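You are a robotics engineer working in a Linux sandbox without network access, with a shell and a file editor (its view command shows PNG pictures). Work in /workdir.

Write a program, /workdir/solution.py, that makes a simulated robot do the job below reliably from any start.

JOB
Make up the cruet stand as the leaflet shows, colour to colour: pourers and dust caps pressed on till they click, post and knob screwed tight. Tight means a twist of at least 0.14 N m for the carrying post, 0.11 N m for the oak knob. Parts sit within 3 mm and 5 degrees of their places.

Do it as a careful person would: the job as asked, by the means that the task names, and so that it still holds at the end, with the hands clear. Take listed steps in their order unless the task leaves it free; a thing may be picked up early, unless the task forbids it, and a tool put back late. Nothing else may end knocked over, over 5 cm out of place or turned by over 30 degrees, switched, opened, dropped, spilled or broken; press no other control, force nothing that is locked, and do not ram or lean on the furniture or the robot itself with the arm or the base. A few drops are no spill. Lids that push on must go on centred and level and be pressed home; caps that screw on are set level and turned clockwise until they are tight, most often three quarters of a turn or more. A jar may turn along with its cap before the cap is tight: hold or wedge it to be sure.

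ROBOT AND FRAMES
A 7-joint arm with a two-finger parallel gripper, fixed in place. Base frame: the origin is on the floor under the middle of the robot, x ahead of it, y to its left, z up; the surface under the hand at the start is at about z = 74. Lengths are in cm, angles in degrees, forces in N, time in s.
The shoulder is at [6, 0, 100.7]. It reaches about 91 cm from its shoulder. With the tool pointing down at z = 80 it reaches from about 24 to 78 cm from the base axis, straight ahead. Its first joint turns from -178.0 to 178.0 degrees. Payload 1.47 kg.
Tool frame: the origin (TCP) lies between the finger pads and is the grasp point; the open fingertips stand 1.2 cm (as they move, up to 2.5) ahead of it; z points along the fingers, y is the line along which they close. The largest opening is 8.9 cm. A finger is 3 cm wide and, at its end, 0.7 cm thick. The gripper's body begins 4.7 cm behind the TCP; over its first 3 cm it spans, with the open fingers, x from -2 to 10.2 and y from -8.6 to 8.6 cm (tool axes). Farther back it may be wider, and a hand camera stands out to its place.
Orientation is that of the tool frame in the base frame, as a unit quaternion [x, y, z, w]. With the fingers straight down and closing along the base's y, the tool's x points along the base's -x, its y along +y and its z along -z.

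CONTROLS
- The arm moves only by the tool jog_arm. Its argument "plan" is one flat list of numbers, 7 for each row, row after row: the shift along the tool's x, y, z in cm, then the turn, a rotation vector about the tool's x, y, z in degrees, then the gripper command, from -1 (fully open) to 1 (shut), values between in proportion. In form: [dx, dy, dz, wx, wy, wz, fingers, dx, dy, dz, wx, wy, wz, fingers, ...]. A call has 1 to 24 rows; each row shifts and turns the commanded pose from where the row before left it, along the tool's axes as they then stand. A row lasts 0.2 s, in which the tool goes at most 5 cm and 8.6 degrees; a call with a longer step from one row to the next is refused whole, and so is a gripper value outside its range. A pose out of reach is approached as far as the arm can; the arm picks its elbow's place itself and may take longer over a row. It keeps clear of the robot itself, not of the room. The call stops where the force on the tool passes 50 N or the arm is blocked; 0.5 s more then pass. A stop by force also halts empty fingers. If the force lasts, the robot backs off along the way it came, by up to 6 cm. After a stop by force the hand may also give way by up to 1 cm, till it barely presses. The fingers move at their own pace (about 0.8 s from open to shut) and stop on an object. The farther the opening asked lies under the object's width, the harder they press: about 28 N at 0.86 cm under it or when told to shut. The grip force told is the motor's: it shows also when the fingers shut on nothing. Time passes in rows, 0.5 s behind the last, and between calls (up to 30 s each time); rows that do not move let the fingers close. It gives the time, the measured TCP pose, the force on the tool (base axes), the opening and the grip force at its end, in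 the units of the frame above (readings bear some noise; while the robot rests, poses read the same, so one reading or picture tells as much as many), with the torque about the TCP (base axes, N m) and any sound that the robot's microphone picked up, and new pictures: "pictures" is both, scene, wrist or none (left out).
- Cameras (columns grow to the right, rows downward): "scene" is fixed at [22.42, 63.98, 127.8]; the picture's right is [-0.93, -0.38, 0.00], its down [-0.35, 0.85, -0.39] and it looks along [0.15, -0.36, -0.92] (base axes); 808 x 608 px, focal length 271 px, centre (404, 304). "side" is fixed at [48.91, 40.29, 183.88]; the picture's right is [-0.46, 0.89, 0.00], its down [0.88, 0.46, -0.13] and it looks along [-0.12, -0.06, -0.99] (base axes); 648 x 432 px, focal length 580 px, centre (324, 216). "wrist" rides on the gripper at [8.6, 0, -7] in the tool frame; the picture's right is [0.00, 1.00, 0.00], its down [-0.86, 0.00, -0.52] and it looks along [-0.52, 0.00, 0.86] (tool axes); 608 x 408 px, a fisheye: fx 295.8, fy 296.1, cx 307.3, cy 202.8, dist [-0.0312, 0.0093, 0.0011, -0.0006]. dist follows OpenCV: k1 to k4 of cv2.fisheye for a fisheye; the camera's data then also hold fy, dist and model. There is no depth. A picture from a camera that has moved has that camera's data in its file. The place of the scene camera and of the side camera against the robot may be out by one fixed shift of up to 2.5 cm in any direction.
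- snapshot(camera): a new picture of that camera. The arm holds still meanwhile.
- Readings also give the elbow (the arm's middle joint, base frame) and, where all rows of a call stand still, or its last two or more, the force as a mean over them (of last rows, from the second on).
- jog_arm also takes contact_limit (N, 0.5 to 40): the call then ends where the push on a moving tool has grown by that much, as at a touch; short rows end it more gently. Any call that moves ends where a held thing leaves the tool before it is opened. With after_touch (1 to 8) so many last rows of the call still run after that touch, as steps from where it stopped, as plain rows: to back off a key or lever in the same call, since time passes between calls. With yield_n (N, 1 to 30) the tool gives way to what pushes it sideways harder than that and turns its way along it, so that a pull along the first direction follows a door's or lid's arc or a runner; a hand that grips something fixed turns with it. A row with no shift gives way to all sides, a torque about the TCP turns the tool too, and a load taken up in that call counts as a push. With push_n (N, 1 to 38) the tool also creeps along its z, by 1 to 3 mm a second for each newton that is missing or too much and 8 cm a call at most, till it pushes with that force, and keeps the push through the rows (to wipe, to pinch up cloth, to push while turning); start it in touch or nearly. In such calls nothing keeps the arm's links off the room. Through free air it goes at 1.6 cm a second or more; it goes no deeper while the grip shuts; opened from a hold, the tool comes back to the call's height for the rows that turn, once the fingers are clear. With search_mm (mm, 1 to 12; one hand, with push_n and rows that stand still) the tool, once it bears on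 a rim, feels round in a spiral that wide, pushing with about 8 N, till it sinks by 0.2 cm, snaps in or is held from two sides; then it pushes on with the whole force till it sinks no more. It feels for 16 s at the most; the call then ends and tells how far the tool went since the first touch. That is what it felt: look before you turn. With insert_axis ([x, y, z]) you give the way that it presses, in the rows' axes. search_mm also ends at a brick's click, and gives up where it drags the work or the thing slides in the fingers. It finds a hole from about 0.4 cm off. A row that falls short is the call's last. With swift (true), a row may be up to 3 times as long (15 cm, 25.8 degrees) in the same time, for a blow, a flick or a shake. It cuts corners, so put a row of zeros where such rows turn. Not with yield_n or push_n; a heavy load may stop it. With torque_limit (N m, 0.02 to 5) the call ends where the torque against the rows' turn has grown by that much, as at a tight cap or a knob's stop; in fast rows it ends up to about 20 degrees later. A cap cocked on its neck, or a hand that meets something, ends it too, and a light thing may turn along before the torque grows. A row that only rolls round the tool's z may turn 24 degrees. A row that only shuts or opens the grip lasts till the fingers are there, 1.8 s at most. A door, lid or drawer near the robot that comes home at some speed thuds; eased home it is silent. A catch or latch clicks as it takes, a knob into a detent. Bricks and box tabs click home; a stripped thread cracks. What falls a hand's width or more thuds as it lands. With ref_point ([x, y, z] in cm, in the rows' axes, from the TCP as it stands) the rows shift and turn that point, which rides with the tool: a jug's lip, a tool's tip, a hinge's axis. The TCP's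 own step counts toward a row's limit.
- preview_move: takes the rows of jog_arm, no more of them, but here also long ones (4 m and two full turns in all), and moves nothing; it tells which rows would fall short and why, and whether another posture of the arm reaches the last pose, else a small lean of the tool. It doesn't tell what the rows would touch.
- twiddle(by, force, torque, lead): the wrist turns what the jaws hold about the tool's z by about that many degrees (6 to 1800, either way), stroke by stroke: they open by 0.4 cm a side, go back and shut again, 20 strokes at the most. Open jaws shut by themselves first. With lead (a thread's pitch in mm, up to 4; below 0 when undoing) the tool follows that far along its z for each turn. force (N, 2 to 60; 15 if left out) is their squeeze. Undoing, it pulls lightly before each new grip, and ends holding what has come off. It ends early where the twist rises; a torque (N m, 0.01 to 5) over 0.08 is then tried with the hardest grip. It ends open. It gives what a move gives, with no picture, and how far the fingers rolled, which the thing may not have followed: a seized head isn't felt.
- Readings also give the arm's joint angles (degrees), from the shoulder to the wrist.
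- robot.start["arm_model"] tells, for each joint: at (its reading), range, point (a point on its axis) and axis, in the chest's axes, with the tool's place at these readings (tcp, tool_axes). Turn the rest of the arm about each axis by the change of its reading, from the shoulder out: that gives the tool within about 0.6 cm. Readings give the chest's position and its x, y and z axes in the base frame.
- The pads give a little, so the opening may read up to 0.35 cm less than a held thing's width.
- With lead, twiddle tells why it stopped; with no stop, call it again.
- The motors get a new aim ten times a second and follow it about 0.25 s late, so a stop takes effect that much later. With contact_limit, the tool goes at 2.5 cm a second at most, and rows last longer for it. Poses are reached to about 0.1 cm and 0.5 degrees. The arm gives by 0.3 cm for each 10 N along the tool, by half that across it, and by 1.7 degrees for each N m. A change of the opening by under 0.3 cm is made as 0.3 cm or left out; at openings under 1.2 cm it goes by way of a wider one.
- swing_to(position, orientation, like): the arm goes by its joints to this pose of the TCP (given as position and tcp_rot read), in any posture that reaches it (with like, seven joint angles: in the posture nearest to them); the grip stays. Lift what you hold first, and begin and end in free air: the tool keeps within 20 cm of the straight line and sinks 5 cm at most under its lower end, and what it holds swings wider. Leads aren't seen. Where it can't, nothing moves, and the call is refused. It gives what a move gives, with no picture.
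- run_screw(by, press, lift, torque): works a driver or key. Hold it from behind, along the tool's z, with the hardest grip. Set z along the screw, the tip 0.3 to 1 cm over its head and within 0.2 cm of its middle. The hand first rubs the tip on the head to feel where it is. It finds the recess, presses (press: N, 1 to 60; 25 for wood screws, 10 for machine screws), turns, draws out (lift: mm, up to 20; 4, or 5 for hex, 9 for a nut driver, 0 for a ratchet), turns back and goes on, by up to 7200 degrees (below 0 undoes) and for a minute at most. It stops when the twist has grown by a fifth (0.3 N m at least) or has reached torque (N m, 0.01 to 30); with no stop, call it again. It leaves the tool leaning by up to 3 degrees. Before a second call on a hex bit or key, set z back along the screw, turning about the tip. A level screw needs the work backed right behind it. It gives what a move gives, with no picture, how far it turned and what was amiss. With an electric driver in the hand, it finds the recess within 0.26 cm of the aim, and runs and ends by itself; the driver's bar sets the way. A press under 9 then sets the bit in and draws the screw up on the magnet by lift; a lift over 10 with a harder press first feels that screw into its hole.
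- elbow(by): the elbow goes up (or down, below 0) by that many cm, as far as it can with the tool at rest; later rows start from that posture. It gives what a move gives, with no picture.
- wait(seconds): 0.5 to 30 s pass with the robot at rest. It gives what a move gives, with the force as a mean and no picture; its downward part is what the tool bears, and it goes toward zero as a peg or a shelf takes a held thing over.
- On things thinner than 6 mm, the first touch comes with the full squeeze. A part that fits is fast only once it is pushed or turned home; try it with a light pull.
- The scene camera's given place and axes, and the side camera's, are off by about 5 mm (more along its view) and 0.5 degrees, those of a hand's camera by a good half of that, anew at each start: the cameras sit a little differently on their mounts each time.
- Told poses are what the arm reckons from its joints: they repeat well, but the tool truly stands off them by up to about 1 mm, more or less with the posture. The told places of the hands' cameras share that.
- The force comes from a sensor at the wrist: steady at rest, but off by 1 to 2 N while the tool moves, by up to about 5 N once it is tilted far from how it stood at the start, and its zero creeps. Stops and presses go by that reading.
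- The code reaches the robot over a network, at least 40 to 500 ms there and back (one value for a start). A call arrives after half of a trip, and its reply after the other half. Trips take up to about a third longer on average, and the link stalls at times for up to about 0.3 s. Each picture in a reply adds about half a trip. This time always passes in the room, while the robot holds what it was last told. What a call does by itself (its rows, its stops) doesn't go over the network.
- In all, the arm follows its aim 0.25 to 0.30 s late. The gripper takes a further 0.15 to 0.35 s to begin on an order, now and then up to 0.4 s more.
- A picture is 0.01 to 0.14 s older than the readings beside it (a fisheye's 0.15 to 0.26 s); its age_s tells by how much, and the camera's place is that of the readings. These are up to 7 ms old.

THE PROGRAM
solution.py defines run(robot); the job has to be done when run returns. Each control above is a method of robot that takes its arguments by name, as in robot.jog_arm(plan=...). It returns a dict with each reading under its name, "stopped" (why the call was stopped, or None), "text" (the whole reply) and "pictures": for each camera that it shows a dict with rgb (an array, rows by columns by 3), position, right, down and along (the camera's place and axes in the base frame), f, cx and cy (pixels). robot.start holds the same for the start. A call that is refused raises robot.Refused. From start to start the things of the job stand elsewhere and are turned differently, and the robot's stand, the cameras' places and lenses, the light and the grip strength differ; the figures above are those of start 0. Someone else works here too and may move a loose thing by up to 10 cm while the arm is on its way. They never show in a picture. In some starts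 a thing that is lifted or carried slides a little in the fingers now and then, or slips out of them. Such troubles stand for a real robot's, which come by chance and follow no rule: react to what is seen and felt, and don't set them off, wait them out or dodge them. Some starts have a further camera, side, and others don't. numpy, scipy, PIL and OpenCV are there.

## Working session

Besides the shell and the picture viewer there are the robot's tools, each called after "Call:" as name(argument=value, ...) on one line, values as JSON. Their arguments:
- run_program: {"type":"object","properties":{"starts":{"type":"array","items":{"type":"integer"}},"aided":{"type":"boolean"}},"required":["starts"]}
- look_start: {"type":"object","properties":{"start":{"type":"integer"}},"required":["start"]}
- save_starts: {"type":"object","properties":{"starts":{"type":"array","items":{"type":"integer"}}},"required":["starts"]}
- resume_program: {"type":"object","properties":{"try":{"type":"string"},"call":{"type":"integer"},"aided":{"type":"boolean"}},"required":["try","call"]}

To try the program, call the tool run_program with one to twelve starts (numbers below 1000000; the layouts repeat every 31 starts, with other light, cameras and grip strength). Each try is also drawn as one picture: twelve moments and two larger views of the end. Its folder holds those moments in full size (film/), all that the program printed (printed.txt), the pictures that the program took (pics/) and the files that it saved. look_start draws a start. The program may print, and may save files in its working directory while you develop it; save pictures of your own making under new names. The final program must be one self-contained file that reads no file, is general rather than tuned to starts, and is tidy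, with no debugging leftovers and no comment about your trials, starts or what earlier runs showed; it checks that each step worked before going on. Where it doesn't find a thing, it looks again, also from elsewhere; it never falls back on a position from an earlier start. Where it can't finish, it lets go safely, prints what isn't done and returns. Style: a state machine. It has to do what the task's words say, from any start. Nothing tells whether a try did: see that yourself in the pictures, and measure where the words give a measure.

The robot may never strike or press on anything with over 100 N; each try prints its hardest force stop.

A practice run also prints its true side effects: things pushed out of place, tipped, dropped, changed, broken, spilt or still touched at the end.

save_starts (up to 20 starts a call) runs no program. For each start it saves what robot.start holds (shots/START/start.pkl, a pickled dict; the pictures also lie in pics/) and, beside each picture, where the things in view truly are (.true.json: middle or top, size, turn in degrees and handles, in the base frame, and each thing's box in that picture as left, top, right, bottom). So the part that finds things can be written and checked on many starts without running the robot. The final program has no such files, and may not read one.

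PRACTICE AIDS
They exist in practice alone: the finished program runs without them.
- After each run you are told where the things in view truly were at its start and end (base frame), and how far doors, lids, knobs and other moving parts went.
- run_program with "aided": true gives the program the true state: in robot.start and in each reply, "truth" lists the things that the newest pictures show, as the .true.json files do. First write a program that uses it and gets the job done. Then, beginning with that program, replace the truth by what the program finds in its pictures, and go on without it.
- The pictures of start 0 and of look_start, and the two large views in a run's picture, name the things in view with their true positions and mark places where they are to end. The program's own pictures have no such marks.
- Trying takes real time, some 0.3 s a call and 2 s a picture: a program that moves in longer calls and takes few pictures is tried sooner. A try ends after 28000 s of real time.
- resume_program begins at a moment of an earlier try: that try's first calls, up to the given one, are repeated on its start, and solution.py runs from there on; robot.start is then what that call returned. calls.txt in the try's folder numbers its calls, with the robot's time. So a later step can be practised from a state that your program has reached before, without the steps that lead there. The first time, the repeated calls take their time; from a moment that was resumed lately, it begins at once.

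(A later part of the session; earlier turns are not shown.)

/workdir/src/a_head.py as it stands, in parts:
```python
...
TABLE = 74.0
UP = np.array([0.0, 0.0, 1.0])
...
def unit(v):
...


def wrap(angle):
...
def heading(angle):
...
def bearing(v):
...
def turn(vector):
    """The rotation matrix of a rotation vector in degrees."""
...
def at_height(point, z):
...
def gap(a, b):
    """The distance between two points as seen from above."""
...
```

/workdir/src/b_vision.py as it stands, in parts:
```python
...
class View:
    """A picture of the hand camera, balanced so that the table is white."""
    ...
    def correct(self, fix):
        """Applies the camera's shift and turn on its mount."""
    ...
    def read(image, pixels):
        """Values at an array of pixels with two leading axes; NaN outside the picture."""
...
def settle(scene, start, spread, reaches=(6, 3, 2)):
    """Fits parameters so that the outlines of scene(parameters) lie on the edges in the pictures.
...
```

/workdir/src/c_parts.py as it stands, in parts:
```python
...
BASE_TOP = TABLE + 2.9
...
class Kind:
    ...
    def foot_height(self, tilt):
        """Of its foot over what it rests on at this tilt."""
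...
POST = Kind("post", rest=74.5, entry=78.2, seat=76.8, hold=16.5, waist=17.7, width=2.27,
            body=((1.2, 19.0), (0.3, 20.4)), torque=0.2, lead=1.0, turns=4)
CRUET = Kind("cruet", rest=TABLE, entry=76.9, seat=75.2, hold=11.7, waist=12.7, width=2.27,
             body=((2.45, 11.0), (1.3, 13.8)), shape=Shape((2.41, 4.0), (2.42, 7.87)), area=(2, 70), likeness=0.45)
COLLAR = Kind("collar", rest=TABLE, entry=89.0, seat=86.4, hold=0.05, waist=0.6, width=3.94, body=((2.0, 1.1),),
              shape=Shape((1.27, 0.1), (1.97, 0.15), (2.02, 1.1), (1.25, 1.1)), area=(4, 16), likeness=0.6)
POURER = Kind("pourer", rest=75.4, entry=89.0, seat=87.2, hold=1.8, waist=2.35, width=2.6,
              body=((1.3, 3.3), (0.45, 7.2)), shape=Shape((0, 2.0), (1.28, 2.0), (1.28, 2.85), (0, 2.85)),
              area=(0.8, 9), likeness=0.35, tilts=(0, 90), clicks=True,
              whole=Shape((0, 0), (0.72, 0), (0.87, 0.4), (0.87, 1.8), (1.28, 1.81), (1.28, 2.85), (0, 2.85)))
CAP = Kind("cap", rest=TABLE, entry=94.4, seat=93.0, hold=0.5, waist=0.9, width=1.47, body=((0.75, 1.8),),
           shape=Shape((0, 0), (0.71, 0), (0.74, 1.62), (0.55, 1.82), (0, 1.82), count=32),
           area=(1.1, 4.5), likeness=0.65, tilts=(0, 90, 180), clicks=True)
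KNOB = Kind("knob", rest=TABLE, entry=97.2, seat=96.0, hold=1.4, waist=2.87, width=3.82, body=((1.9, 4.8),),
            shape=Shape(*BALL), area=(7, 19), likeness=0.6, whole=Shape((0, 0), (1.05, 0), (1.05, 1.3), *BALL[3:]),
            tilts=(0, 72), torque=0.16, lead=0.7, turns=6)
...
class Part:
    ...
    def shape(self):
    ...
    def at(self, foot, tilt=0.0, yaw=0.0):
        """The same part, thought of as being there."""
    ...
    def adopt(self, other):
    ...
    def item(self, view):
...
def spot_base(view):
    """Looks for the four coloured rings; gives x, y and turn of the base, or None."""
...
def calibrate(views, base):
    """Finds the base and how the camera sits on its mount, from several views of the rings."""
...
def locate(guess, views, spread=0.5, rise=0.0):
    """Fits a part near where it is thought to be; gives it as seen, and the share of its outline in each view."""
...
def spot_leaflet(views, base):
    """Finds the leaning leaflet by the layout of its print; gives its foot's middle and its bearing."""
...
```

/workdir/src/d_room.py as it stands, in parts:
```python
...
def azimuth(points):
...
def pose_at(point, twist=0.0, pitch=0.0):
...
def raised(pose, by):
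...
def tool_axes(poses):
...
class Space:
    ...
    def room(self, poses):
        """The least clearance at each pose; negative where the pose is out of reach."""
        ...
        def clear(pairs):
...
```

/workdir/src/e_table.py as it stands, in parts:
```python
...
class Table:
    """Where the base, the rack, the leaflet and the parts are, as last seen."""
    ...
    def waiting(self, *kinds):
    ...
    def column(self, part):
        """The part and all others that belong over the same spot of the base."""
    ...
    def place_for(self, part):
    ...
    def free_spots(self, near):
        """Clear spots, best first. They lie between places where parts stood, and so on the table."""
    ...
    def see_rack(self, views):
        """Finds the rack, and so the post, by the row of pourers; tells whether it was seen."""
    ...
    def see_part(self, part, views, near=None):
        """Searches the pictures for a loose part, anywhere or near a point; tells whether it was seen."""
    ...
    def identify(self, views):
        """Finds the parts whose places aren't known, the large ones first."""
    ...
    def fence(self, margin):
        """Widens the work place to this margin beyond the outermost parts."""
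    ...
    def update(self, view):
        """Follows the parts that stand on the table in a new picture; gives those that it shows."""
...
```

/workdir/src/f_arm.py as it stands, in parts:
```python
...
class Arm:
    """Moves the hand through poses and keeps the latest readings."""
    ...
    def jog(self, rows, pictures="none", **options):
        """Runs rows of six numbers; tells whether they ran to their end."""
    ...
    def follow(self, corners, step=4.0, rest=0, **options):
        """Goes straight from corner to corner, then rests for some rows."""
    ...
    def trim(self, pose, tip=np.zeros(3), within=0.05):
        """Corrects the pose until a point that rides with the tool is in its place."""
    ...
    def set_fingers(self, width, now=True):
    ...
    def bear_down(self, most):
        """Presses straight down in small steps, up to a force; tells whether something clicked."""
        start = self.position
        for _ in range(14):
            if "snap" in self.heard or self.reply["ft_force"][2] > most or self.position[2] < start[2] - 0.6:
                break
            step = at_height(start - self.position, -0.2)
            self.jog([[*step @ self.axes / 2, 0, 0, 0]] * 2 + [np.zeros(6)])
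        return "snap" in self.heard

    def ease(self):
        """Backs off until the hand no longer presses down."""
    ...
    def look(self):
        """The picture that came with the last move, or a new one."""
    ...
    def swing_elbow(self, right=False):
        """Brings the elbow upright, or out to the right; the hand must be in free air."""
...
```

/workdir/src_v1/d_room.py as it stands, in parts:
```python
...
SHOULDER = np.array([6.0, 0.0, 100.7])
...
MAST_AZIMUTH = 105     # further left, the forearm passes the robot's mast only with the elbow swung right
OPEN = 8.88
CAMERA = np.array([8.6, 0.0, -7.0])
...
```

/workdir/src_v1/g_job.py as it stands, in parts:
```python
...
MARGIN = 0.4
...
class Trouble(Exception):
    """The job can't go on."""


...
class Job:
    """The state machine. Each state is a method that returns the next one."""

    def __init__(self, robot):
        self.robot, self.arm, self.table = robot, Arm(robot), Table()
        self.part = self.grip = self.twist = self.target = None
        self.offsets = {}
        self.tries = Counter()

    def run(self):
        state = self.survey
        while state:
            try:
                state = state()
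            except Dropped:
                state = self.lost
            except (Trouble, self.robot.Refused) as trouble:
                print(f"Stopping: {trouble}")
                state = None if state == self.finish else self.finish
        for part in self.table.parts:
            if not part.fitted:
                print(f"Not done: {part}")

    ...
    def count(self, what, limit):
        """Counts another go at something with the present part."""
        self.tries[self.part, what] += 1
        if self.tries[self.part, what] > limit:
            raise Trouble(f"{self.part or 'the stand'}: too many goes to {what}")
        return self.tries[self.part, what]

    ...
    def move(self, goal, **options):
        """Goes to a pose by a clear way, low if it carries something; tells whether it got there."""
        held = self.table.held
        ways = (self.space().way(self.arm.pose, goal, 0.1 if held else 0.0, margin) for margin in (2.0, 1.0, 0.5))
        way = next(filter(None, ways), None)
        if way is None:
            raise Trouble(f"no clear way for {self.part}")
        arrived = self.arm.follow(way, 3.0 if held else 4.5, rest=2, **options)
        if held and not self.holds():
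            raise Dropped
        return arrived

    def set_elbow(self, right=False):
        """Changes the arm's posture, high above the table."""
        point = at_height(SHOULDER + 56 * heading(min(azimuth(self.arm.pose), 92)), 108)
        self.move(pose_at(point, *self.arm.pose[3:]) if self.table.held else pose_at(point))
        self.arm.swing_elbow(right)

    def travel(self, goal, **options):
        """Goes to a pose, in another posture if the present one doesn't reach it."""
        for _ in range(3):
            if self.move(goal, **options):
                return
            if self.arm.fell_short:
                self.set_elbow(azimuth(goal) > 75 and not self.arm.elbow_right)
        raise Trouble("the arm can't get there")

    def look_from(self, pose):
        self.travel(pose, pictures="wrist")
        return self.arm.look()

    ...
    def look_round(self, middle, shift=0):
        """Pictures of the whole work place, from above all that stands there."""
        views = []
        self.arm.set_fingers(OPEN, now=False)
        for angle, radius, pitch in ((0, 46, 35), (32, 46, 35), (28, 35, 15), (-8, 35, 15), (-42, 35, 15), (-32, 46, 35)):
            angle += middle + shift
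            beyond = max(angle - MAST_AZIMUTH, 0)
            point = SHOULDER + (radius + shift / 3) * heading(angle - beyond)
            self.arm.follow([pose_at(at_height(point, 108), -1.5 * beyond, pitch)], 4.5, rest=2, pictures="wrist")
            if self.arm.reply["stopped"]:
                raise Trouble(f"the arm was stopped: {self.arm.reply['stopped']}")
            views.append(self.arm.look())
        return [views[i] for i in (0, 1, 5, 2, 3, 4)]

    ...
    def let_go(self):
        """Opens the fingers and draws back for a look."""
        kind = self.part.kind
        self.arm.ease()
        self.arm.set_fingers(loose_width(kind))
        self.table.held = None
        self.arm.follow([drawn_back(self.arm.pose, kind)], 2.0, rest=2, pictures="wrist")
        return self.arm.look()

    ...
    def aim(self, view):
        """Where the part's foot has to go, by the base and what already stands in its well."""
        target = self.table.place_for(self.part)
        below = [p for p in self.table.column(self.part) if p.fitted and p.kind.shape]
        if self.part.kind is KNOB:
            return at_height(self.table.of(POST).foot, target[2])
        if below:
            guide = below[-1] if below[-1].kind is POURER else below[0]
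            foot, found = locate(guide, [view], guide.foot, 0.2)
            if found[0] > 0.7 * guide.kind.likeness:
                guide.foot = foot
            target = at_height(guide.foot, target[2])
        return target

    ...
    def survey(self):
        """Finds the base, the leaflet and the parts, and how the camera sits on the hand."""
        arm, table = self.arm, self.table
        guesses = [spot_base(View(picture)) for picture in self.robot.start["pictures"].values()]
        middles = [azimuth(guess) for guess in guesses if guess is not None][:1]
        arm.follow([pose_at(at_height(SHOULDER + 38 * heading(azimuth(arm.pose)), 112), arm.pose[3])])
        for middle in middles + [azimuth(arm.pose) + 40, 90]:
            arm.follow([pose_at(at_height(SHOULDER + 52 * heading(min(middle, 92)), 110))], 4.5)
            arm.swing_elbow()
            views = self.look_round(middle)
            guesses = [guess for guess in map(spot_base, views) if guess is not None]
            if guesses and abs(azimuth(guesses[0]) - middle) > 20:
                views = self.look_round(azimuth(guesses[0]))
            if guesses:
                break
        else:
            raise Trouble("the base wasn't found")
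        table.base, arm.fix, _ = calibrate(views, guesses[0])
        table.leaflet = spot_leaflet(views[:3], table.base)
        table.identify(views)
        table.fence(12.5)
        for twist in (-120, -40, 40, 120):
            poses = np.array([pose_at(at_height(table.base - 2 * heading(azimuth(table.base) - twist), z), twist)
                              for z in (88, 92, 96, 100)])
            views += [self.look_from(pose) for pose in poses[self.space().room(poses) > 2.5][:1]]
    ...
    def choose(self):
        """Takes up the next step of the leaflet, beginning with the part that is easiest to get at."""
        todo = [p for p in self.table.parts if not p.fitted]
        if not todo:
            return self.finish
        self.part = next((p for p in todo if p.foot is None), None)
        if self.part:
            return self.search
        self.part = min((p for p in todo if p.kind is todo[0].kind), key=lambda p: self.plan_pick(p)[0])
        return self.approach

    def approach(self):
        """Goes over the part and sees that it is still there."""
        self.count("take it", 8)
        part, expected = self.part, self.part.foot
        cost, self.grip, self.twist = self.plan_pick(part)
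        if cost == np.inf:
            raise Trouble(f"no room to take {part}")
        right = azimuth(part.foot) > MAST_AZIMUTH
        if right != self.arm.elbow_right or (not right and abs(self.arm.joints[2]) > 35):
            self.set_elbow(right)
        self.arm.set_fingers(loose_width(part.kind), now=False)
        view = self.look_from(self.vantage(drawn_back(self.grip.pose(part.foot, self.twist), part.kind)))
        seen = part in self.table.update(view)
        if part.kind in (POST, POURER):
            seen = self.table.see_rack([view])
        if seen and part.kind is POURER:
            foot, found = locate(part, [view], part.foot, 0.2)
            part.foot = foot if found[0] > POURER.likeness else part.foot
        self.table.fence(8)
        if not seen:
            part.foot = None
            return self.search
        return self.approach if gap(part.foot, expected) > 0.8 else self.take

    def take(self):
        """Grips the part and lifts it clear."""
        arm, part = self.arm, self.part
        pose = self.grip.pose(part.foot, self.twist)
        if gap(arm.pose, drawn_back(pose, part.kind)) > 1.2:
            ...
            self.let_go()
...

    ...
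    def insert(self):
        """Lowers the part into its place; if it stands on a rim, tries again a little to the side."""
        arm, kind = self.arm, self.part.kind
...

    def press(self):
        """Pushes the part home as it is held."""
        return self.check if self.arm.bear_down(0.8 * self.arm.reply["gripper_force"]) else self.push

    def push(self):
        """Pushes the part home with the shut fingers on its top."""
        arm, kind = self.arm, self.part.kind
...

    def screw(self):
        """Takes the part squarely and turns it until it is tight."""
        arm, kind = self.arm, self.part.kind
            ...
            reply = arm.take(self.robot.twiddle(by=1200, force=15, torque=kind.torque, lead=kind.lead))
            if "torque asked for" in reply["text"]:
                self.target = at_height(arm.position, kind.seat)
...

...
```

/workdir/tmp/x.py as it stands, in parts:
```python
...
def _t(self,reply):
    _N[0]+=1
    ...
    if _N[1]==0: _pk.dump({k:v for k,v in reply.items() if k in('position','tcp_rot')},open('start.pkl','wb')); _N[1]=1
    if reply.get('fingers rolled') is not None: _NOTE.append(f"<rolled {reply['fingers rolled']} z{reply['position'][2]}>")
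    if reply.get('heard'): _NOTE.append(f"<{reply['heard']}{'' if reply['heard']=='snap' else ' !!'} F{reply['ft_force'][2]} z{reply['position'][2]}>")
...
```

View /workdir/tmp/post.png

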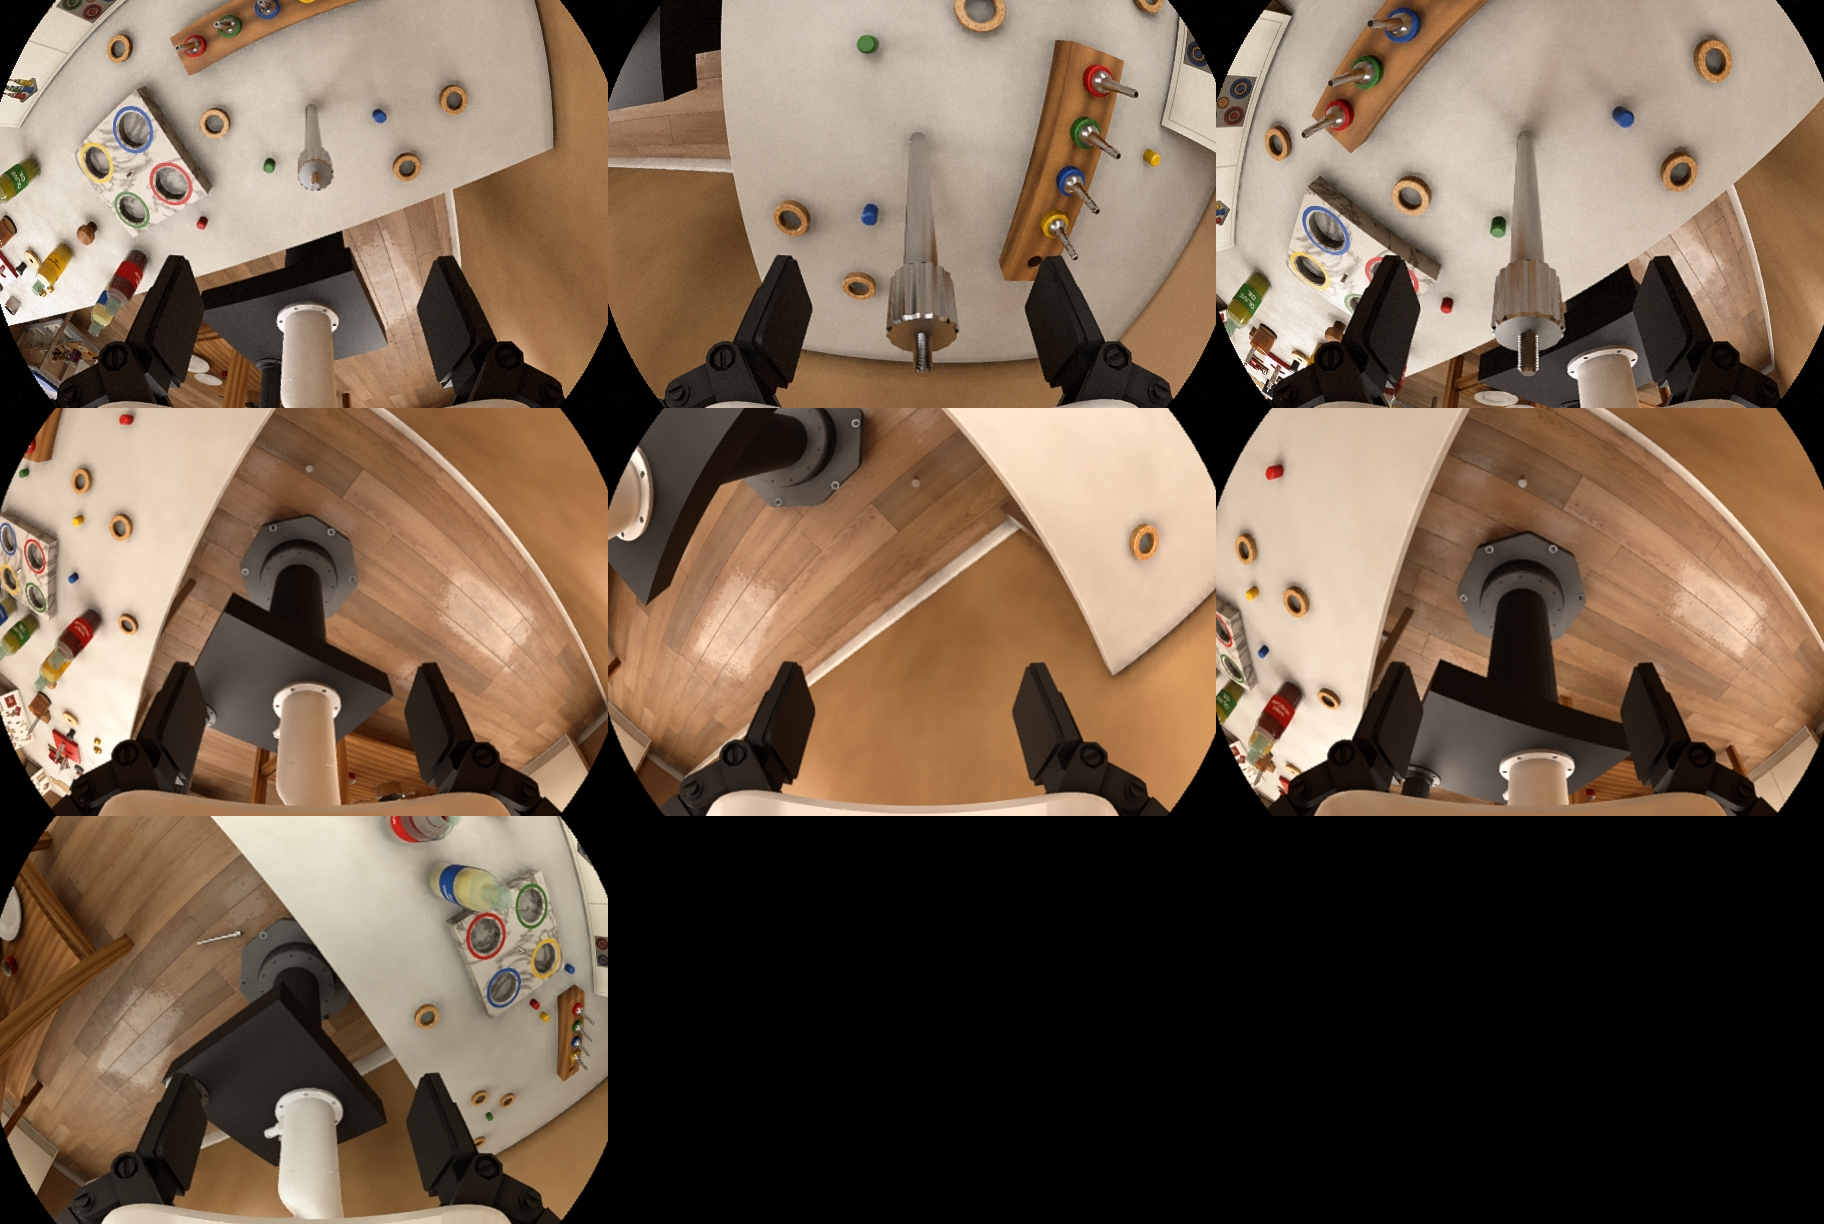

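```bash
cd /workdir && cat > src/g_grip.py <<'E'


# ---------------------------------------------------------------- ways to hold a part

TWISTS = np.arange(-130.0, 131.0, 10.0)
PITCHES = (0, 4, 8, 12, 16, 20, 25, 30, 35, 40)
ODD_PITCHES = (-30, -25, -20, -10, 0, 10, 20, 35, 50, 55)
SLACK = 1.8            # by how much the fingers open wider than a part


@dataclass
class Grip:
    """How a part lies in the hand."""

    kind: Kind
    waist: np.ndarray      # in the tool's frame
    pitch: float           # of the hand when the part is upright
    tilt: float = 0        # of the part towards the camera's side, as it was taken
    width: float = 0
    sure: bool = True

    @classmethod
    def planned(cls, kind, pitch=0, tilt=0):
        """The grip at this pitch, with the part's waist in the middle of the pads."""
        depth = min(kind.width / 2 - 0.15, 1.2) if tilt % 180 else kind.waist - kind.hold
        s, c = abs(math.sin(math.radians(pitch))), math.cos(math.radians(pitch))
        chord = min(depth / max(s, 1e-6), 3)
        waist = [math.copysign(1.5 - chord / 2, -pitch), 0, FINGERTIP - (depth - chord / 2 * s) / c]
        return cls(kind, np.array(waist), pitch + tilt, tilt)

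    @property
    def up(self):
        return turn([0, -self.pitch, 0]) @ -UP

    @property
    def foot(self):
        return self.waist - self.kind.waist * self.up

    @property
    def balls(self):
        """Balls in the tool's frame that cover the part, even if it has slid down."""
        return [(*self.foot + (height - slide) * self.up, radius)
                for height, radius in self.kind.balls for slide in ((0,) if self.sure else (0, 1.5))]

    @property
    def stances(self):
        """The tilts at which the part can be set down from this grip, best first."""
        tilts = [side * tilt for tilt in self.kind.tilts for side in (1, -1)] if self.sure else []
        return [*dict.fromkeys([t for t in tilts if LEAST_PITCH < self.pitch - t < MOST_PITCH] + [self.tilt])]

    def poses(self, waist, twists, tilt=0):
        """The hand's poses with the part's waist at this point."""
        poses = np.array([pose_at(waist, twist, self.pitch - tilt) for twist in twists])
        for _ in range(3):
            poses[:, :3] = waist - tool_axes(poses) @ self.waist
        return poses

    def pose(self, foot, twist):
        """The hand's pose with the part upright on this point."""
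        return self.poses(foot + self.kind.waist * UP, [twist])[0]


@dataclass
class Pick:
    """A plan to take a part."""

    cost: float
    grip: Grip
    twist: float
    opening: float

    def pose(self, part):
        return self.grip.poses(part.waist, [self.twist], self.grip.tilt)[0]


def drawn_back(poses, kind):
    """The poses with the fingers drawn back from over a part."""
    back = np.zeros_like(poses)
    back[..., :3] = max(6.0, kind.length - kind.hold + 2.6) * tool_axes(poses)[..., 2]
    return poses - back


def over_table(poses):
    """How high the fingertips' lower corners are over the table."""
    axes = tool_axes(poses)
    return poses[..., 2] + FINGERTIP * axes[..., 2, 2] - 1.5 * abs(axes[..., 2, 0]) - TABLE


class Planner:
    """Chooses grips and twists that leave the arm room."""

    def __init__(self, table):
        self.table = table
        self.barred = np.zeros((0, 5))

    def bar(self, pose):
        """Keeps later plans away from a pose that the arm didn't get to."""
        self.barred = np.vstack([self.barred, pose])

    def best(self, space, poses, kind, lift, liked=0.0, bonus=0.0):
        """The cost and the pose, among these, with the most room to come, to go and to lift a part."""
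        back = drawn_back(poses, kind)
        rooms = bonus + np.min([space.room(p) for p in (poses, (poses + back) / 2, back, raised(poses, lift))], 0)
        barred = np.all(abs(poses[:, None] - self.barred) < (15, 15, 15, 15, 6), 2).any(1)
        costs = 3 / np.clip(rooms, 0.1, 2.5) + (abs(poses[:, 3] - liked) + abs(poses[:, 3])) / 250
        costs[(rooms < MARGIN) | barred | (abs(poses[:, 3]) > TWISTS.max())] = np.inf
        return costs.min(), poses[costs.argmin()]

    def fit(self, part, grip, liked=0.0):
        """The cost and the twist to put a part in its place."""
        kind = part.kind
        if not grip.sure or 0 not in grip.stances:
            return np.inf, liked
        space = self.table.space(kind.width + SLACK, skip=self.table.column(part))
        poses = grip.poses(self.table.place_for(part) + kind.waist * UP, TWISTS)
        cost, pose = self.best(space, poses, kind, kind.entry - kind.seat + 2.0, liked)
        return cost, pose[3]

    def pick(self, part):
        """The best way to take a part, if possible such that it can go straight on.

        Where there is too little room, the fingers open less and may brush against small loose parts.
        """
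        table, kind = self.table, part.kind
        skip = table.column(part) if table.at_place(part) else [part]
        small = [p for p in table.waiting(COLLAR, POURER, CAP, KNOB) if not p.racked]
        for slack, ignored, bonus in ((SLACK, [], 0.0), (0.8, small, 0.5)):
            space = table.space(kind.width + slack, skip=skip + ignored, sunk=0.8 * (part.floor > TABLE + 0.3))
            pitches = ODD_PITCHES if part.tilt else PITCHES + ODD_PITCHES[:4] * bool(bonus)
            picks = []
            for pitch, tilt in itertools.product(pitches, {part.tilt, -part.tilt}):
                grip = Grip.planned(kind, pitch, tilt)
                onward, liked = self.fit(part, grip)
                twists = [wrap(azimuth(part.waist) - part.yaw + 180 * (tilt < 0))] if part.lies else TWISTS
                cost, pose = self.best(space, grip.poses(part.waist, twists, tilt), kind, part.lift, liked, bonus)
                cost += min(onward, 16 + abs(grip.stances[0]) / 15) + abs(pitch) / 8
                picks.append(Pick(cost, grip, pose[3], kind.width + slack))
            best = min(picks, key=lambda pick: pick.cost)
            if best.cost < np.inf:
                break
        return best

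    def parking(self, grip, near):
        """The pose and the tilt at which to set a part down on a clear spot, upright if it can be; or None."""
        kind = grip.kind
        space = self.table.space(kind.width + SLACK)
        for tilt, spot in itertools.product(grip.stances, self.table.free_spots(near)[:6]):
            height = kind.foot_height(tilt) + kind.waist * math.cos(math.radians(tilt))
            poses = grip.poses(spot + height * UP, TWISTS[abs(TWISTS) >= 60] if tilt % 180 else TWISTS, tilt)
            poses[:, 2] += np.maximum(0.1 - over_table(poses), 0)
            cost, pose = self.best(space, poses, kind, 3.0)
            if cost < np.inf:
                return pose, tilt
        return None

    def pushing(self, part, top, liked):
        """The pose with the shut fingers on a point, or None."""
        poses = np.array([pose_at(top + FINGERTIP * UP, twist) for twist in TWISTS])
        cost, pose = self.best(self.table.space(0, skip=self.table.column(part)), poses, part.kind, 3.0, liked)
        return pose if cost < np.inf else None
E
git status 2>/dev/null | head -1; mv src/g_job.py tmp/g_job_old.py
cat > src/h_job.py <<'E'


# ---------------------------------------------------------------- the job

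HOPS = sorted((0.14 * np.array([i + j % 2 / 2, 0.87 * j]) for i in range(-4, 5) for j in range(-2, 3)),
              key=lambda hop: math.hypot(hop[0] / 1.4, hop[1]))[:21]


class Trouble(Exception):
    """The job can't go on."""


class Stuck(Trouble):
    """The arm didn't get to a pose."""


class Slipped(Exception):
    """The part is no longer in the fingers as it was taken."""


class Job:
    """The state machine. Each state is a method that returns the next one."""

    def __init__(self, robot):
        self.robot, self.arm, self.table = robot, Arm(robot), Table()
        self.planner = Planner(self.table)
        self.part = self.pick = self.grip = self.twist = self.target = None
        self.offsets = {}
        self.tries = Counter()

    def run(self):
        state = self.survey
        while state:
            try:
                state = state()
            except Slipped:
                state = self.slipped
            except (Trouble, self.robot.Refused) as trouble:
                if isinstance(trouble, Stuck) and len(self.planner.barred) < 20:
                    state = {self.take: self.approach, self.insert: self.carry}.get(state, state)
                else:
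                    print(f"Stopping: {trouble}")
                    state = None if state == self.finish else self.finish
        for part in self.table.parts:
            if not part.fitted:
                print(f"Not done: {part}")

    def count(self, what, limit):
        """Counts another go at something with the present part."""
        self.tries[self.part, what] += 1
        if self.tries[self.part, what] > limit:
            raise Trouble(f"{self.part}: too many goes to {what}")
        return self.tries[self.part, what]

    # ---- moving

    def space(self):
        if self.table.held:
            return self.table.space(self.grip.width, self.grip.balls)
        return self.table.space(max(self.arm.width, (1 - self.arm.fingers) * OPEN / 2))

    def move(self, goal, **options):
        """Goes to a pose by a clear way, low if it carries something; tells whether it got there."""
        arm, held = self.arm, self.table.held
        ways = (self.space().way(arm.pose, goal, 0.1 if held else 0.0, margin) for margin in (2.0, 1.0, 0.5))
        way = next(filter(None, ways), None)
        arrived = way is not None and arm.follow(way, 3.0 if held else 4.5, rest=2, **options)
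        self.feel()
        if way is not None and arm.reply["stopped"]:
            arm.rise(5)
        return arrived

    def set_elbow(self, right=False):
        """Changes the arm's posture, high above the table."""
        point = at_height(SHOULDER + 56 * heading(min(azimuth(self.arm.pose), 92)), 108)
        if not self.move(pose_at(point, *self.arm.pose[3:]) if self.table.held else pose_at(point)):
            self.arm.rise(max(106 - self.arm.position[2], 0))
        self.arm.swing_elbow(right)
        self.feel()

    def face(self, point):
        """Brings the elbow to where it belongs for work at a point."""
        right = azimuth(point) > MAST_AZIMUTH
        if right != self.arm.elbow_right or (not right and abs(self.arm.joints[2]) > 35):
            self.set_elbow(right)

    def travel(self, goal, **options):
        """Goes to a pose, in another posture if the present one doesn't reach it."""
        for go in range(3):
            if self.move(goal, **options):
                return
            if go == 2 or not self.arm.fell_short:
                break
            self.set_elbow(azimuth(goal) > 75 and not self.arm.elbow_right)
        self.planner.bar(goal)
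        raise Stuck("the arm doesn't get to where it has to go")

    # ---- looking

    def look_from(self, pose):
        self.travel(pose, pictures="wrist")
        return self.arm.look()

    def vantage(self, pose, point, margin=MARGIN):
        """This pose, or one higher or further back, from which the camera sees a point at a slant."""
        back = -heading(azimuth(pose) - pose[3])
        poses = np.array([pose_at(pose[:3] + shift * back + up * UP, *pose[3:])
                          for up in (0, 4, 8, 12, 17, 22) for shift in range(0, 17, 2)])
        sight = point - poses[:, :3] - tool_axes(poses) @ CAMERA
        x, _, z = np.einsum("ni,nij->jn", sight, tool_axes(poses))
        good = (np.hypot(*sight.T[:2]) > 5.5) & (-z < x) & (x < 0.05 * z) & (self.space().room(poses) > margin)
        return poses[good.argmax()]

    def look_at(self, point, twists=(-110, 0, 110)):
        """Pictures of a point from several sides, each taken when it is asked for."""
        pitch = self.grip.pitch if self.table.held else 0
        for twist in twists:
            pose = self.vantage(pose_at(point + 11 * UP - 2 * heading(azimuth(point) - twist), twist, pitch), point, 2.5)
            if self.space().room(pose[None])[0] > 2.5 and self.move(pose, pictures="wrist"):
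                yield self.arm.look()

    def look_round(self, middle, shift=0):
        """Pictures of the whole work place, from above all that stands there."""
        views = []
        self.arm.set_fingers(OPEN, now=False)
        for angle, radius, pitch in ((0, 46, 35), (32, 46, 35), (28, 35, 15), (-8, 35, 15), (-42, 35, 15), (-32, 46, 35)):
            angle += middle + shift
            beyond = max(angle - MAST_AZIMUTH, 0)
            point = SHOULDER + (radius + shift / 3) * heading(angle - beyond)
            self.arm.follow([pose_at(at_height(point, 108), -1.5 * beyond, pitch)], 4.5, rest=2, pictures="wrist")
            if self.arm.reply["stopped"]:
                raise Trouble(f"the arm was stopped: {self.arm.reply['stopped']}")
            views.append(self.arm.look())
        return [views[i] for i in (0, 1, 5, 2, 3, 4)]

    def see_held(self, view):
        """Checks how the part lies in the fingers; tells whether it is where the picture should show it."""
        arm, grip, kind = self.arm, self.grip, self.part.kind
        if not kind.shape or (kind.shape.painted and gap(view.origin, self.held_foot()) < 7):
            return True

        def slid(p):
            return replace(grip, waist=grip.waist + p[:3], pitch=grip.pitch - p[3])

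        def scene(p):
            foot = arm.position + arm.axes @ slid(p).foot
            return [self.part.at(foot, slid(p).pitch - arm.pose[4], bearing(arm.axes[:, 1]) + 90).item(view)]

        change, (found,) = settle(scene, np.zeros(4), [0.4, 0.1, 0.6, 6], (10, 6, 3, 2))
        if found > 0.45:
            arm.fix = arm.fix - [0.6 * change[1], 0, 0, 0, 0, 0]
            view.correct(arm.fix)
        if found > 0.7 * kind.likeness and math.hypot(change[0], change[2]) > 0.35:
            self.grip = slid(change * [1, 0, 1, 1])
        return found > 0.2 * kind.likeness

    def aim(self, view):
        """Where the part's foot has to go, by the base and what already stands in its well."""
        target = self.table.place_for(self.part)
        below = [p for p in self.table.column(self.part) if p.fitted]
        if not below:
            return target
        guide = below[-1] if below[-1].kind is POURER else below[0]
        if guide.kind is not POST:
            seen, found = locate(guide, [view], 0.2)
            if found[0] > 0.7 * guide.kind.likeness:
                guide.adopt(seen)
        return at_height(guide.foot, target[2])

    def sits(self, views):
        """Whether the pictures show a cruet or a collar down in its place."""
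        part = self.part
        seen, found = locate(part, views, 0.3, 0.5)
        return found.max() > 0.6 * part.kind.likeness and abs(seen.foot - part.foot).max() < 0.45

    # ---- holding

    def held_foot(self):
        return self.arm.position + self.arm.axes @ self.grip.foot

    def feel(self):
        """Makes sure that what the hand holds is still there."""
        left = "left the tool" in str(self.arm.reply.get("stopped"))
        if self.table.held and (left or abs(self.arm.width - self.grip.width) > 0.28):
            raise Slipped

    def let_go(self, slack=SLACK):
        """Opens the fingers and draws back for a look."""
        kind = self.part.kind
        self.arm.ease()
        self.arm.set_fingers(max(kind.width + slack, self.arm.width))
        self.table.held = None
        self.arm.follow([drawn_back(self.arm.pose, kind)], 2.0, rest=2, pictures="wrist")
        return self.arm.look()

    def set_down(self):
        """Lowers the part until it touches, and lets go."""
        self.arm.follow([raised(self.arm.pose, 0.05 - over_table(self.arm.pose))], 0.25, contact_limit=3)
        foot = self.held_foot()
        self.let_go()
        return foot

    # ---- states

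    def survey(self):
        """Finds the base, the leaflet and the parts, and how the camera sits on the hand."""
        arm, table = self.arm, self.table
        guesses = [spot_base(View(picture)) for picture in self.robot.start["pictures"].values()]
        middles = [azimuth(guess) for guess in guesses if guess is not None][:1]
        arm.follow([pose_at(at_height(SHOULDER + 38 * heading(azimuth(arm.pose)), 112), arm.pose[3])])
        for middle in middles + [azimuth(arm.pose) + 40, 90]:
            arm.follow([pose_at(at_height(SHOULDER + 52 * heading(min(middle, 92)), 110))], 4.5)
            arm.swing_elbow()
            views = self.look_round(middle)
            guesses = [guess for guess in map(spot_base, views) if guess is not None]
            if guesses and abs(azimuth(guesses[0]) - middle) > 20:
                views = self.look_round(azimuth(guesses[0]))
            if guesses:
                break
        else:
            raise Trouble("the base wasn't found")
        table.base, arm.fix, _ = calibrate(views, guesses[0])
        table.leaflet = spot_leaflet(views[:3], table.base)
        table.identify(views)
        table.fence(12.5)
        views += self.look_at(at_height(table.base, BASE_TOP), (-120, -40, 40, 120))
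        table.base, arm.fix, _ = calibrate(views, table.base)
        for view in views:
            view.correct(arm.fix)
        for part in table.parts:
            part.foot = None
        table.identify(views)
        table.fence(12.5)
        table.homes = [at_height(place, TABLE) for place in (table.base, *(p.foot for p in table.parts)) if place is not None]
        return self.choose

    def search(self):
        """Looks over the whole work place for the part, from other places each time."""
        part, table = self.part, self.table
        go = self.count("find it", 7)
        self.set_elbow()
        views = self.look_round(azimuth(table.base), (0, 12, -9, 6, -4, 9, -12)[go - 1])
        for view in views:
            table.update(view)
        table.identify(views)
        if part.foot is None and part.shape and not part.astray and go > 1:
            part.astray = True
            part.astray = table.see_part(part, views)
        table.fence(8)
        return self.inspect if part.astray and part.foot is not None else self.choose

    def inspect(self):
        """Looks from several sides at where the part should be, to see where and how it rests."""
        part, table = self.part, self.table
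        self.count("see how it rests", 12)
        placed = table.at_place(part)
        if part.shape:
            self.face(part.waist)
            self.arm.set_fingers(OPEN, now=False)
            views = list(self.look_at(part.waist))
            if placed and part.kind in (CRUET, COLLAR) and views and self.sits(views):
                part.fitted = True
                return self.choose
            part.astray = True
            if table.see_part(part, views, part.waist):
                return self.choose
        if placed or not part.shape:
            self.pick = self.planner.pick(part)
            return self.take
        part.foot = None
        return self.search

    def choose(self):
        """Takes up the next step of the leaflet, beginning with the part that is easiest to get at."""
        due = self.table.due()
        if due is None:
            return self.finish
        for self.part in self.table.parts:
            if self.part.foot is None and (self.part.kind is due or self.tries[self.part, "find it"] < 2):
                return self.search
        self.part = min(self.table.waiting(due), key=lambda part: self.planner.pick(part).cost)
        return self.approach

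    def approach(self):
        """Goes over the part and sees that it is still there."""
        part, table = self.part, self.table
        self.count("reach it", 14)
        expected, self.pick = replace(part), self.planner.pick(part)
        if self.pick.cost == np.inf:
            raise Trouble(f"no room to take {part}")
        self.face(part.waist)
        self.arm.set_fingers(self.pick.opening, now=False)
        pose = drawn_back(self.pick.pose(part), part.kind)
        view = self.look_from(self.vantage(pose, part.foot + 6 * UP) if part.kind is CRUET else pose)
        seen = part in table.update(view)
        if part.racked:
            seen = table.see_rack([view])
        if part.shape and (part.astray or (part.racked and seen)):
            fit, found = locate(part, [view], 0.2 if part.racked else 0.4)
            if found[0] > part.kind.likeness * (1 if part.racked else 0.7):
                part.adopt(fit)
                seen = True
        table.fence(8)
        if part.astray and not seen:
            return self.inspect
        if not seen:
            part.foot = None
            return self.search
        self.pick.twist -= part.lies * wrap(part.yaw - expected.yaw)
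        return self.approach if gap(part.waist, expected.waist) > 0.8 else self.take

    def take(self):
        """Grips the part and lifts it clear."""
        arm, part, pick = self.arm, self.part, self.pick
        if pick.cost == np.inf:
            raise Trouble(f"no room to take {part}")
        pose = pick.pose(part)
        back = drawn_back(pose, part.kind)
        arm.set_fingers(pick.opening, now=False)
        if np.any(abs(arm.pose - back) > (1.2, 1.2, 1.2, 12, 3)):
            self.travel(back)
        if arm.follow([back, pose], 2.0, contact_limit=5) or arm.pose[2] < pose[2] + 0.4:
            arm.trim(pose, within=0.07)
            arm.set_fingers(0)
        if abs(arm.width - part.kind.width) > 0.3:
            self.let_go(pick.opening - part.kind.width)
            if self.table.at_place(part) and part.shape:
                part.foot = at_height(part.foot, TABLE)
            return self.inspect if self.count("grip it", 8) > 1 or part.astray else self.approach
        self.grip = replace(pick.grip, waist=(part.waist - arm.position) @ arm.axes * [1, 0, 1],
                            pitch=arm.pose[4] + pick.grip.tilt, width=arm.width)
        self.table.held, self.twist = part, pick.twist
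        arm.rise(part.lift)
        self.feel()
        return self.carry

    def carry(self):
        """Brings the part over its place, and looks at both."""
        part, table = self.part, self.table
        self.count("bring it", 14)
        cost, self.twist = self.planner.fit(part, self.grip, self.twist)
        if cost == np.inf:
            return self.park
        place = table.place_for(part)
        well = at_height(place, BASE_TOP)
        view = self.look_from(self.vantage(self.grip.pose(at_height(place, part.kind.entry + 2), self.twist), well))
        if not self.see_held(view):
            self.grip.sure = False
            return self.park
        table.update(view)
        if not any(map(table.see_base, itertools.chain([view], self.look_at(well)))):
            raise Trouble("the base wasn't found")
        if gap(table.place_for(part), place) > 0.8:
            return self.carry
        self.target = self.aim(view)
        return self.insert

    def insert(self):
        """Lowers the part into its place; if it stands on a rim, tries again a little to the side."""
        arm, part, kind = self.arm, self.part, self.part.kind
        over = self.grip.pose(at_height(self.target, kind.entry + 2), self.twist)
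        if np.any(abs(arm.pose - over) > (1.2, 1.2, 1.2, 5, 3)):
            self.travel(over)
        across = np.array([unit(arm.axes[:, 0] * [1, 1, 0]), arm.axes[:, 1]])
        habit = kind.name, round(self.grip.pitch / 30)
        for hop in HOPS:
            offset = self.offsets.get(habit, 0) + hop
            above = self.grip.pose(at_height(self.target + offset @ across, kind.entry + 0.3), self.twist)
            arm.follow([raised(arm.pose, max(above[2] - arm.pose[2], 0)), above], 1.0, rest=1, contact_limit=4)
            arm.trim(above, self.grip.foot)
            arm.heard = ""
            steps = [0.07] * 10 + [(kind.entry - kind.seat + 0.2) / 14] * 14
            touched = not arm.jog([[*-step * UP @ arm.axes, 0, 0, 0] for step in steps], contact_limit=2.5)
            self.feel()
            if not touched:
                break
            if self.held_foot()[2] < kind.seat + 0.6 * (kind.entry - kind.seat):
                self.offsets[habit] = offset - 0.3 * hop
                part.adopt(part.at(at_height(self.target, self.held_foot()[2])))
                part.astray = False
                return self.screw if kind.torque else self.press if kind.clicks else self.check
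        arm.rise(over[2] - arm.pose[2])
        return self.carry if self.count("get it in", 5) % 2 else self.park

    def press(self):
        """Pushes the part home as it is held."""
        return self.check if self.arm.bear_down(0.8 * self.arm.reply["gripper_force"]) else self.push

    def push(self):
        """Pushes the part home with the shut fingers on its top."""
        arm, kind = self.arm, self.part.kind
        if self.table.held:
            self.let_go()
        top = self.planner.pushing(self.part, at_height(self.target, kind.seat + kind.length), arm.pose[3])
        if top is None:
            return self.inspect
        arm.set_fingers(0, now=False)
        self.travel(raised(top, 3.0))
        arm.trim(raised(top, 3.0))
        arm.follow([raised(top, -0.5)], 0.3, contact_limit=4)
        if arm.bear_down(32) or (arm.reply["ft_force"][2] > 32 and abs(arm.position[2] - top[2]) < 0.5):
            return self.check
        self.let_go()
        return self.inspect

    def screw(self):
        """Takes the part squarely and turns it until it is tight."""
        arm, kind = self.arm, self.part.kind
        arm.ease()
        arm.set_fingers(kind.width + 1.0)
        self.table.held = None
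        pose = Grip.planned(kind).pose(self.part.foot, arm.pose[3])
        arm.follow([pose], 1.0, rest=1)
        arm.trim(pose)
        rolled = 0
        for _ in range(4):
            reply = arm.take(self.robot.twiddle(by=1200, force=15, torque=kind.torque, lead=kind.lead))
            rolled += reply["fingers rolled"]
            if "torque asked for" in reply["text"]:
                if rolled > 0.6 * 360 * kind.turns:
                    self.target = at_height(arm.position, kind.seat)
                    return self.check
                # Tight so soon, it is cocked on its thread.
                arm.take(self.robot.twiddle(by=-rolled - 360, force=30, lead=-kind.lead))
                break
        self.count("screw it tight", 3)
        self.let_go()
        return self.inspect

    def check(self):
        """Lets go and sees that the part sits in its place, unless a click or the twist has told so."""
        part = self.part
        view = self.let_go()
        part.foot = at_height(self.target, part.kind.seat)
        part.fitted = part.kind not in (CRUET, COLLAR) or self.sits([view])
        if not part.fitted:
            return self.inspect
        self.table.update(view)
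        return self.choose

    def park(self):
        """Sets the part down on a clear spot, to take it again with a better grip."""
        part = self.part
        self.count("set it down", 8)
        parking = self.planner.parking(self.grip, self.arm.position)
        if parking is None:
            raise Trouble(f"no room to set down {part}")
        self.travel(raised(parking[0], 1.5 if self.grip.sure else 3.0))
        yaw = bearing(self.arm.axes[:, 1]) + 90 + 180 * (parking[1] < 0)
        tilt = abs(parking[1])
        part.adopt(part.at(at_height(self.set_down(), TABLE + part.kind.foot_height(tilt)), tilt, yaw))
        part.astray = True
        return self.inspect

    def slipped(self):
        """Finds out whether the part has only moved in the fingers or has left them."""
        arm, part = self.arm, self.part
        self.count("keep hold of it", 8)
        arm.jog([np.zeros(6)] * 3)
        if arm.width > 0.4:
            self.grip.sure, self.grip.width = False, arm.width
            arm.rise(3)
            return self.park
        self.table.held = None
        place = self.table.place_for(part)
        part.adopt(part.at(place if gap(self.held_foot(), place) < 1.5 else at_height(self.held_foot(), TABLE)))
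        part.astray = not self.table.at_place(part)
        arm.rise(5)
        return self.inspect

    def finish(self):
        """Sets down what the hand holds and takes it clear of everything."""
        arm = self.arm
        if self.table.held:
            parking = self.planner.parking(self.grip, arm.position)
            with suppress(Slipped):
                if parking:
                    self.move(raised(parking[0], 3.0))
            self.set_down()
        home = pose_at(at_height(SHOULDER + 38 * heading(azimuth(arm.pose)), 112), arm.pose[3])
        if self.table.leaflet is None or not self.move(home):
            arm.rise(max(home[2] - arm.position[2], 0))


def run(robot):
    Job(robot).run()
E
python - <<'E'
import sys; sys.path.insert(0,'/workdir')
from ed import *
print(open('/workdir/ed.py').read())
E
```

```text
def sub(f,a,b):
    f='/workdir/src/'+f; s=open(f).read(); assert s.count(a)==1,(f,a,s.count(a)); open(f,'w').write(s.replace(a,b))
def part(f,a,b,new):
    f='/workdir/src/'+f; s=open(f).read(); i=s.index(a); j=s.index(b,i) if b else len(s); open(f,'w').write(s[:i]+new+s[j:])
```

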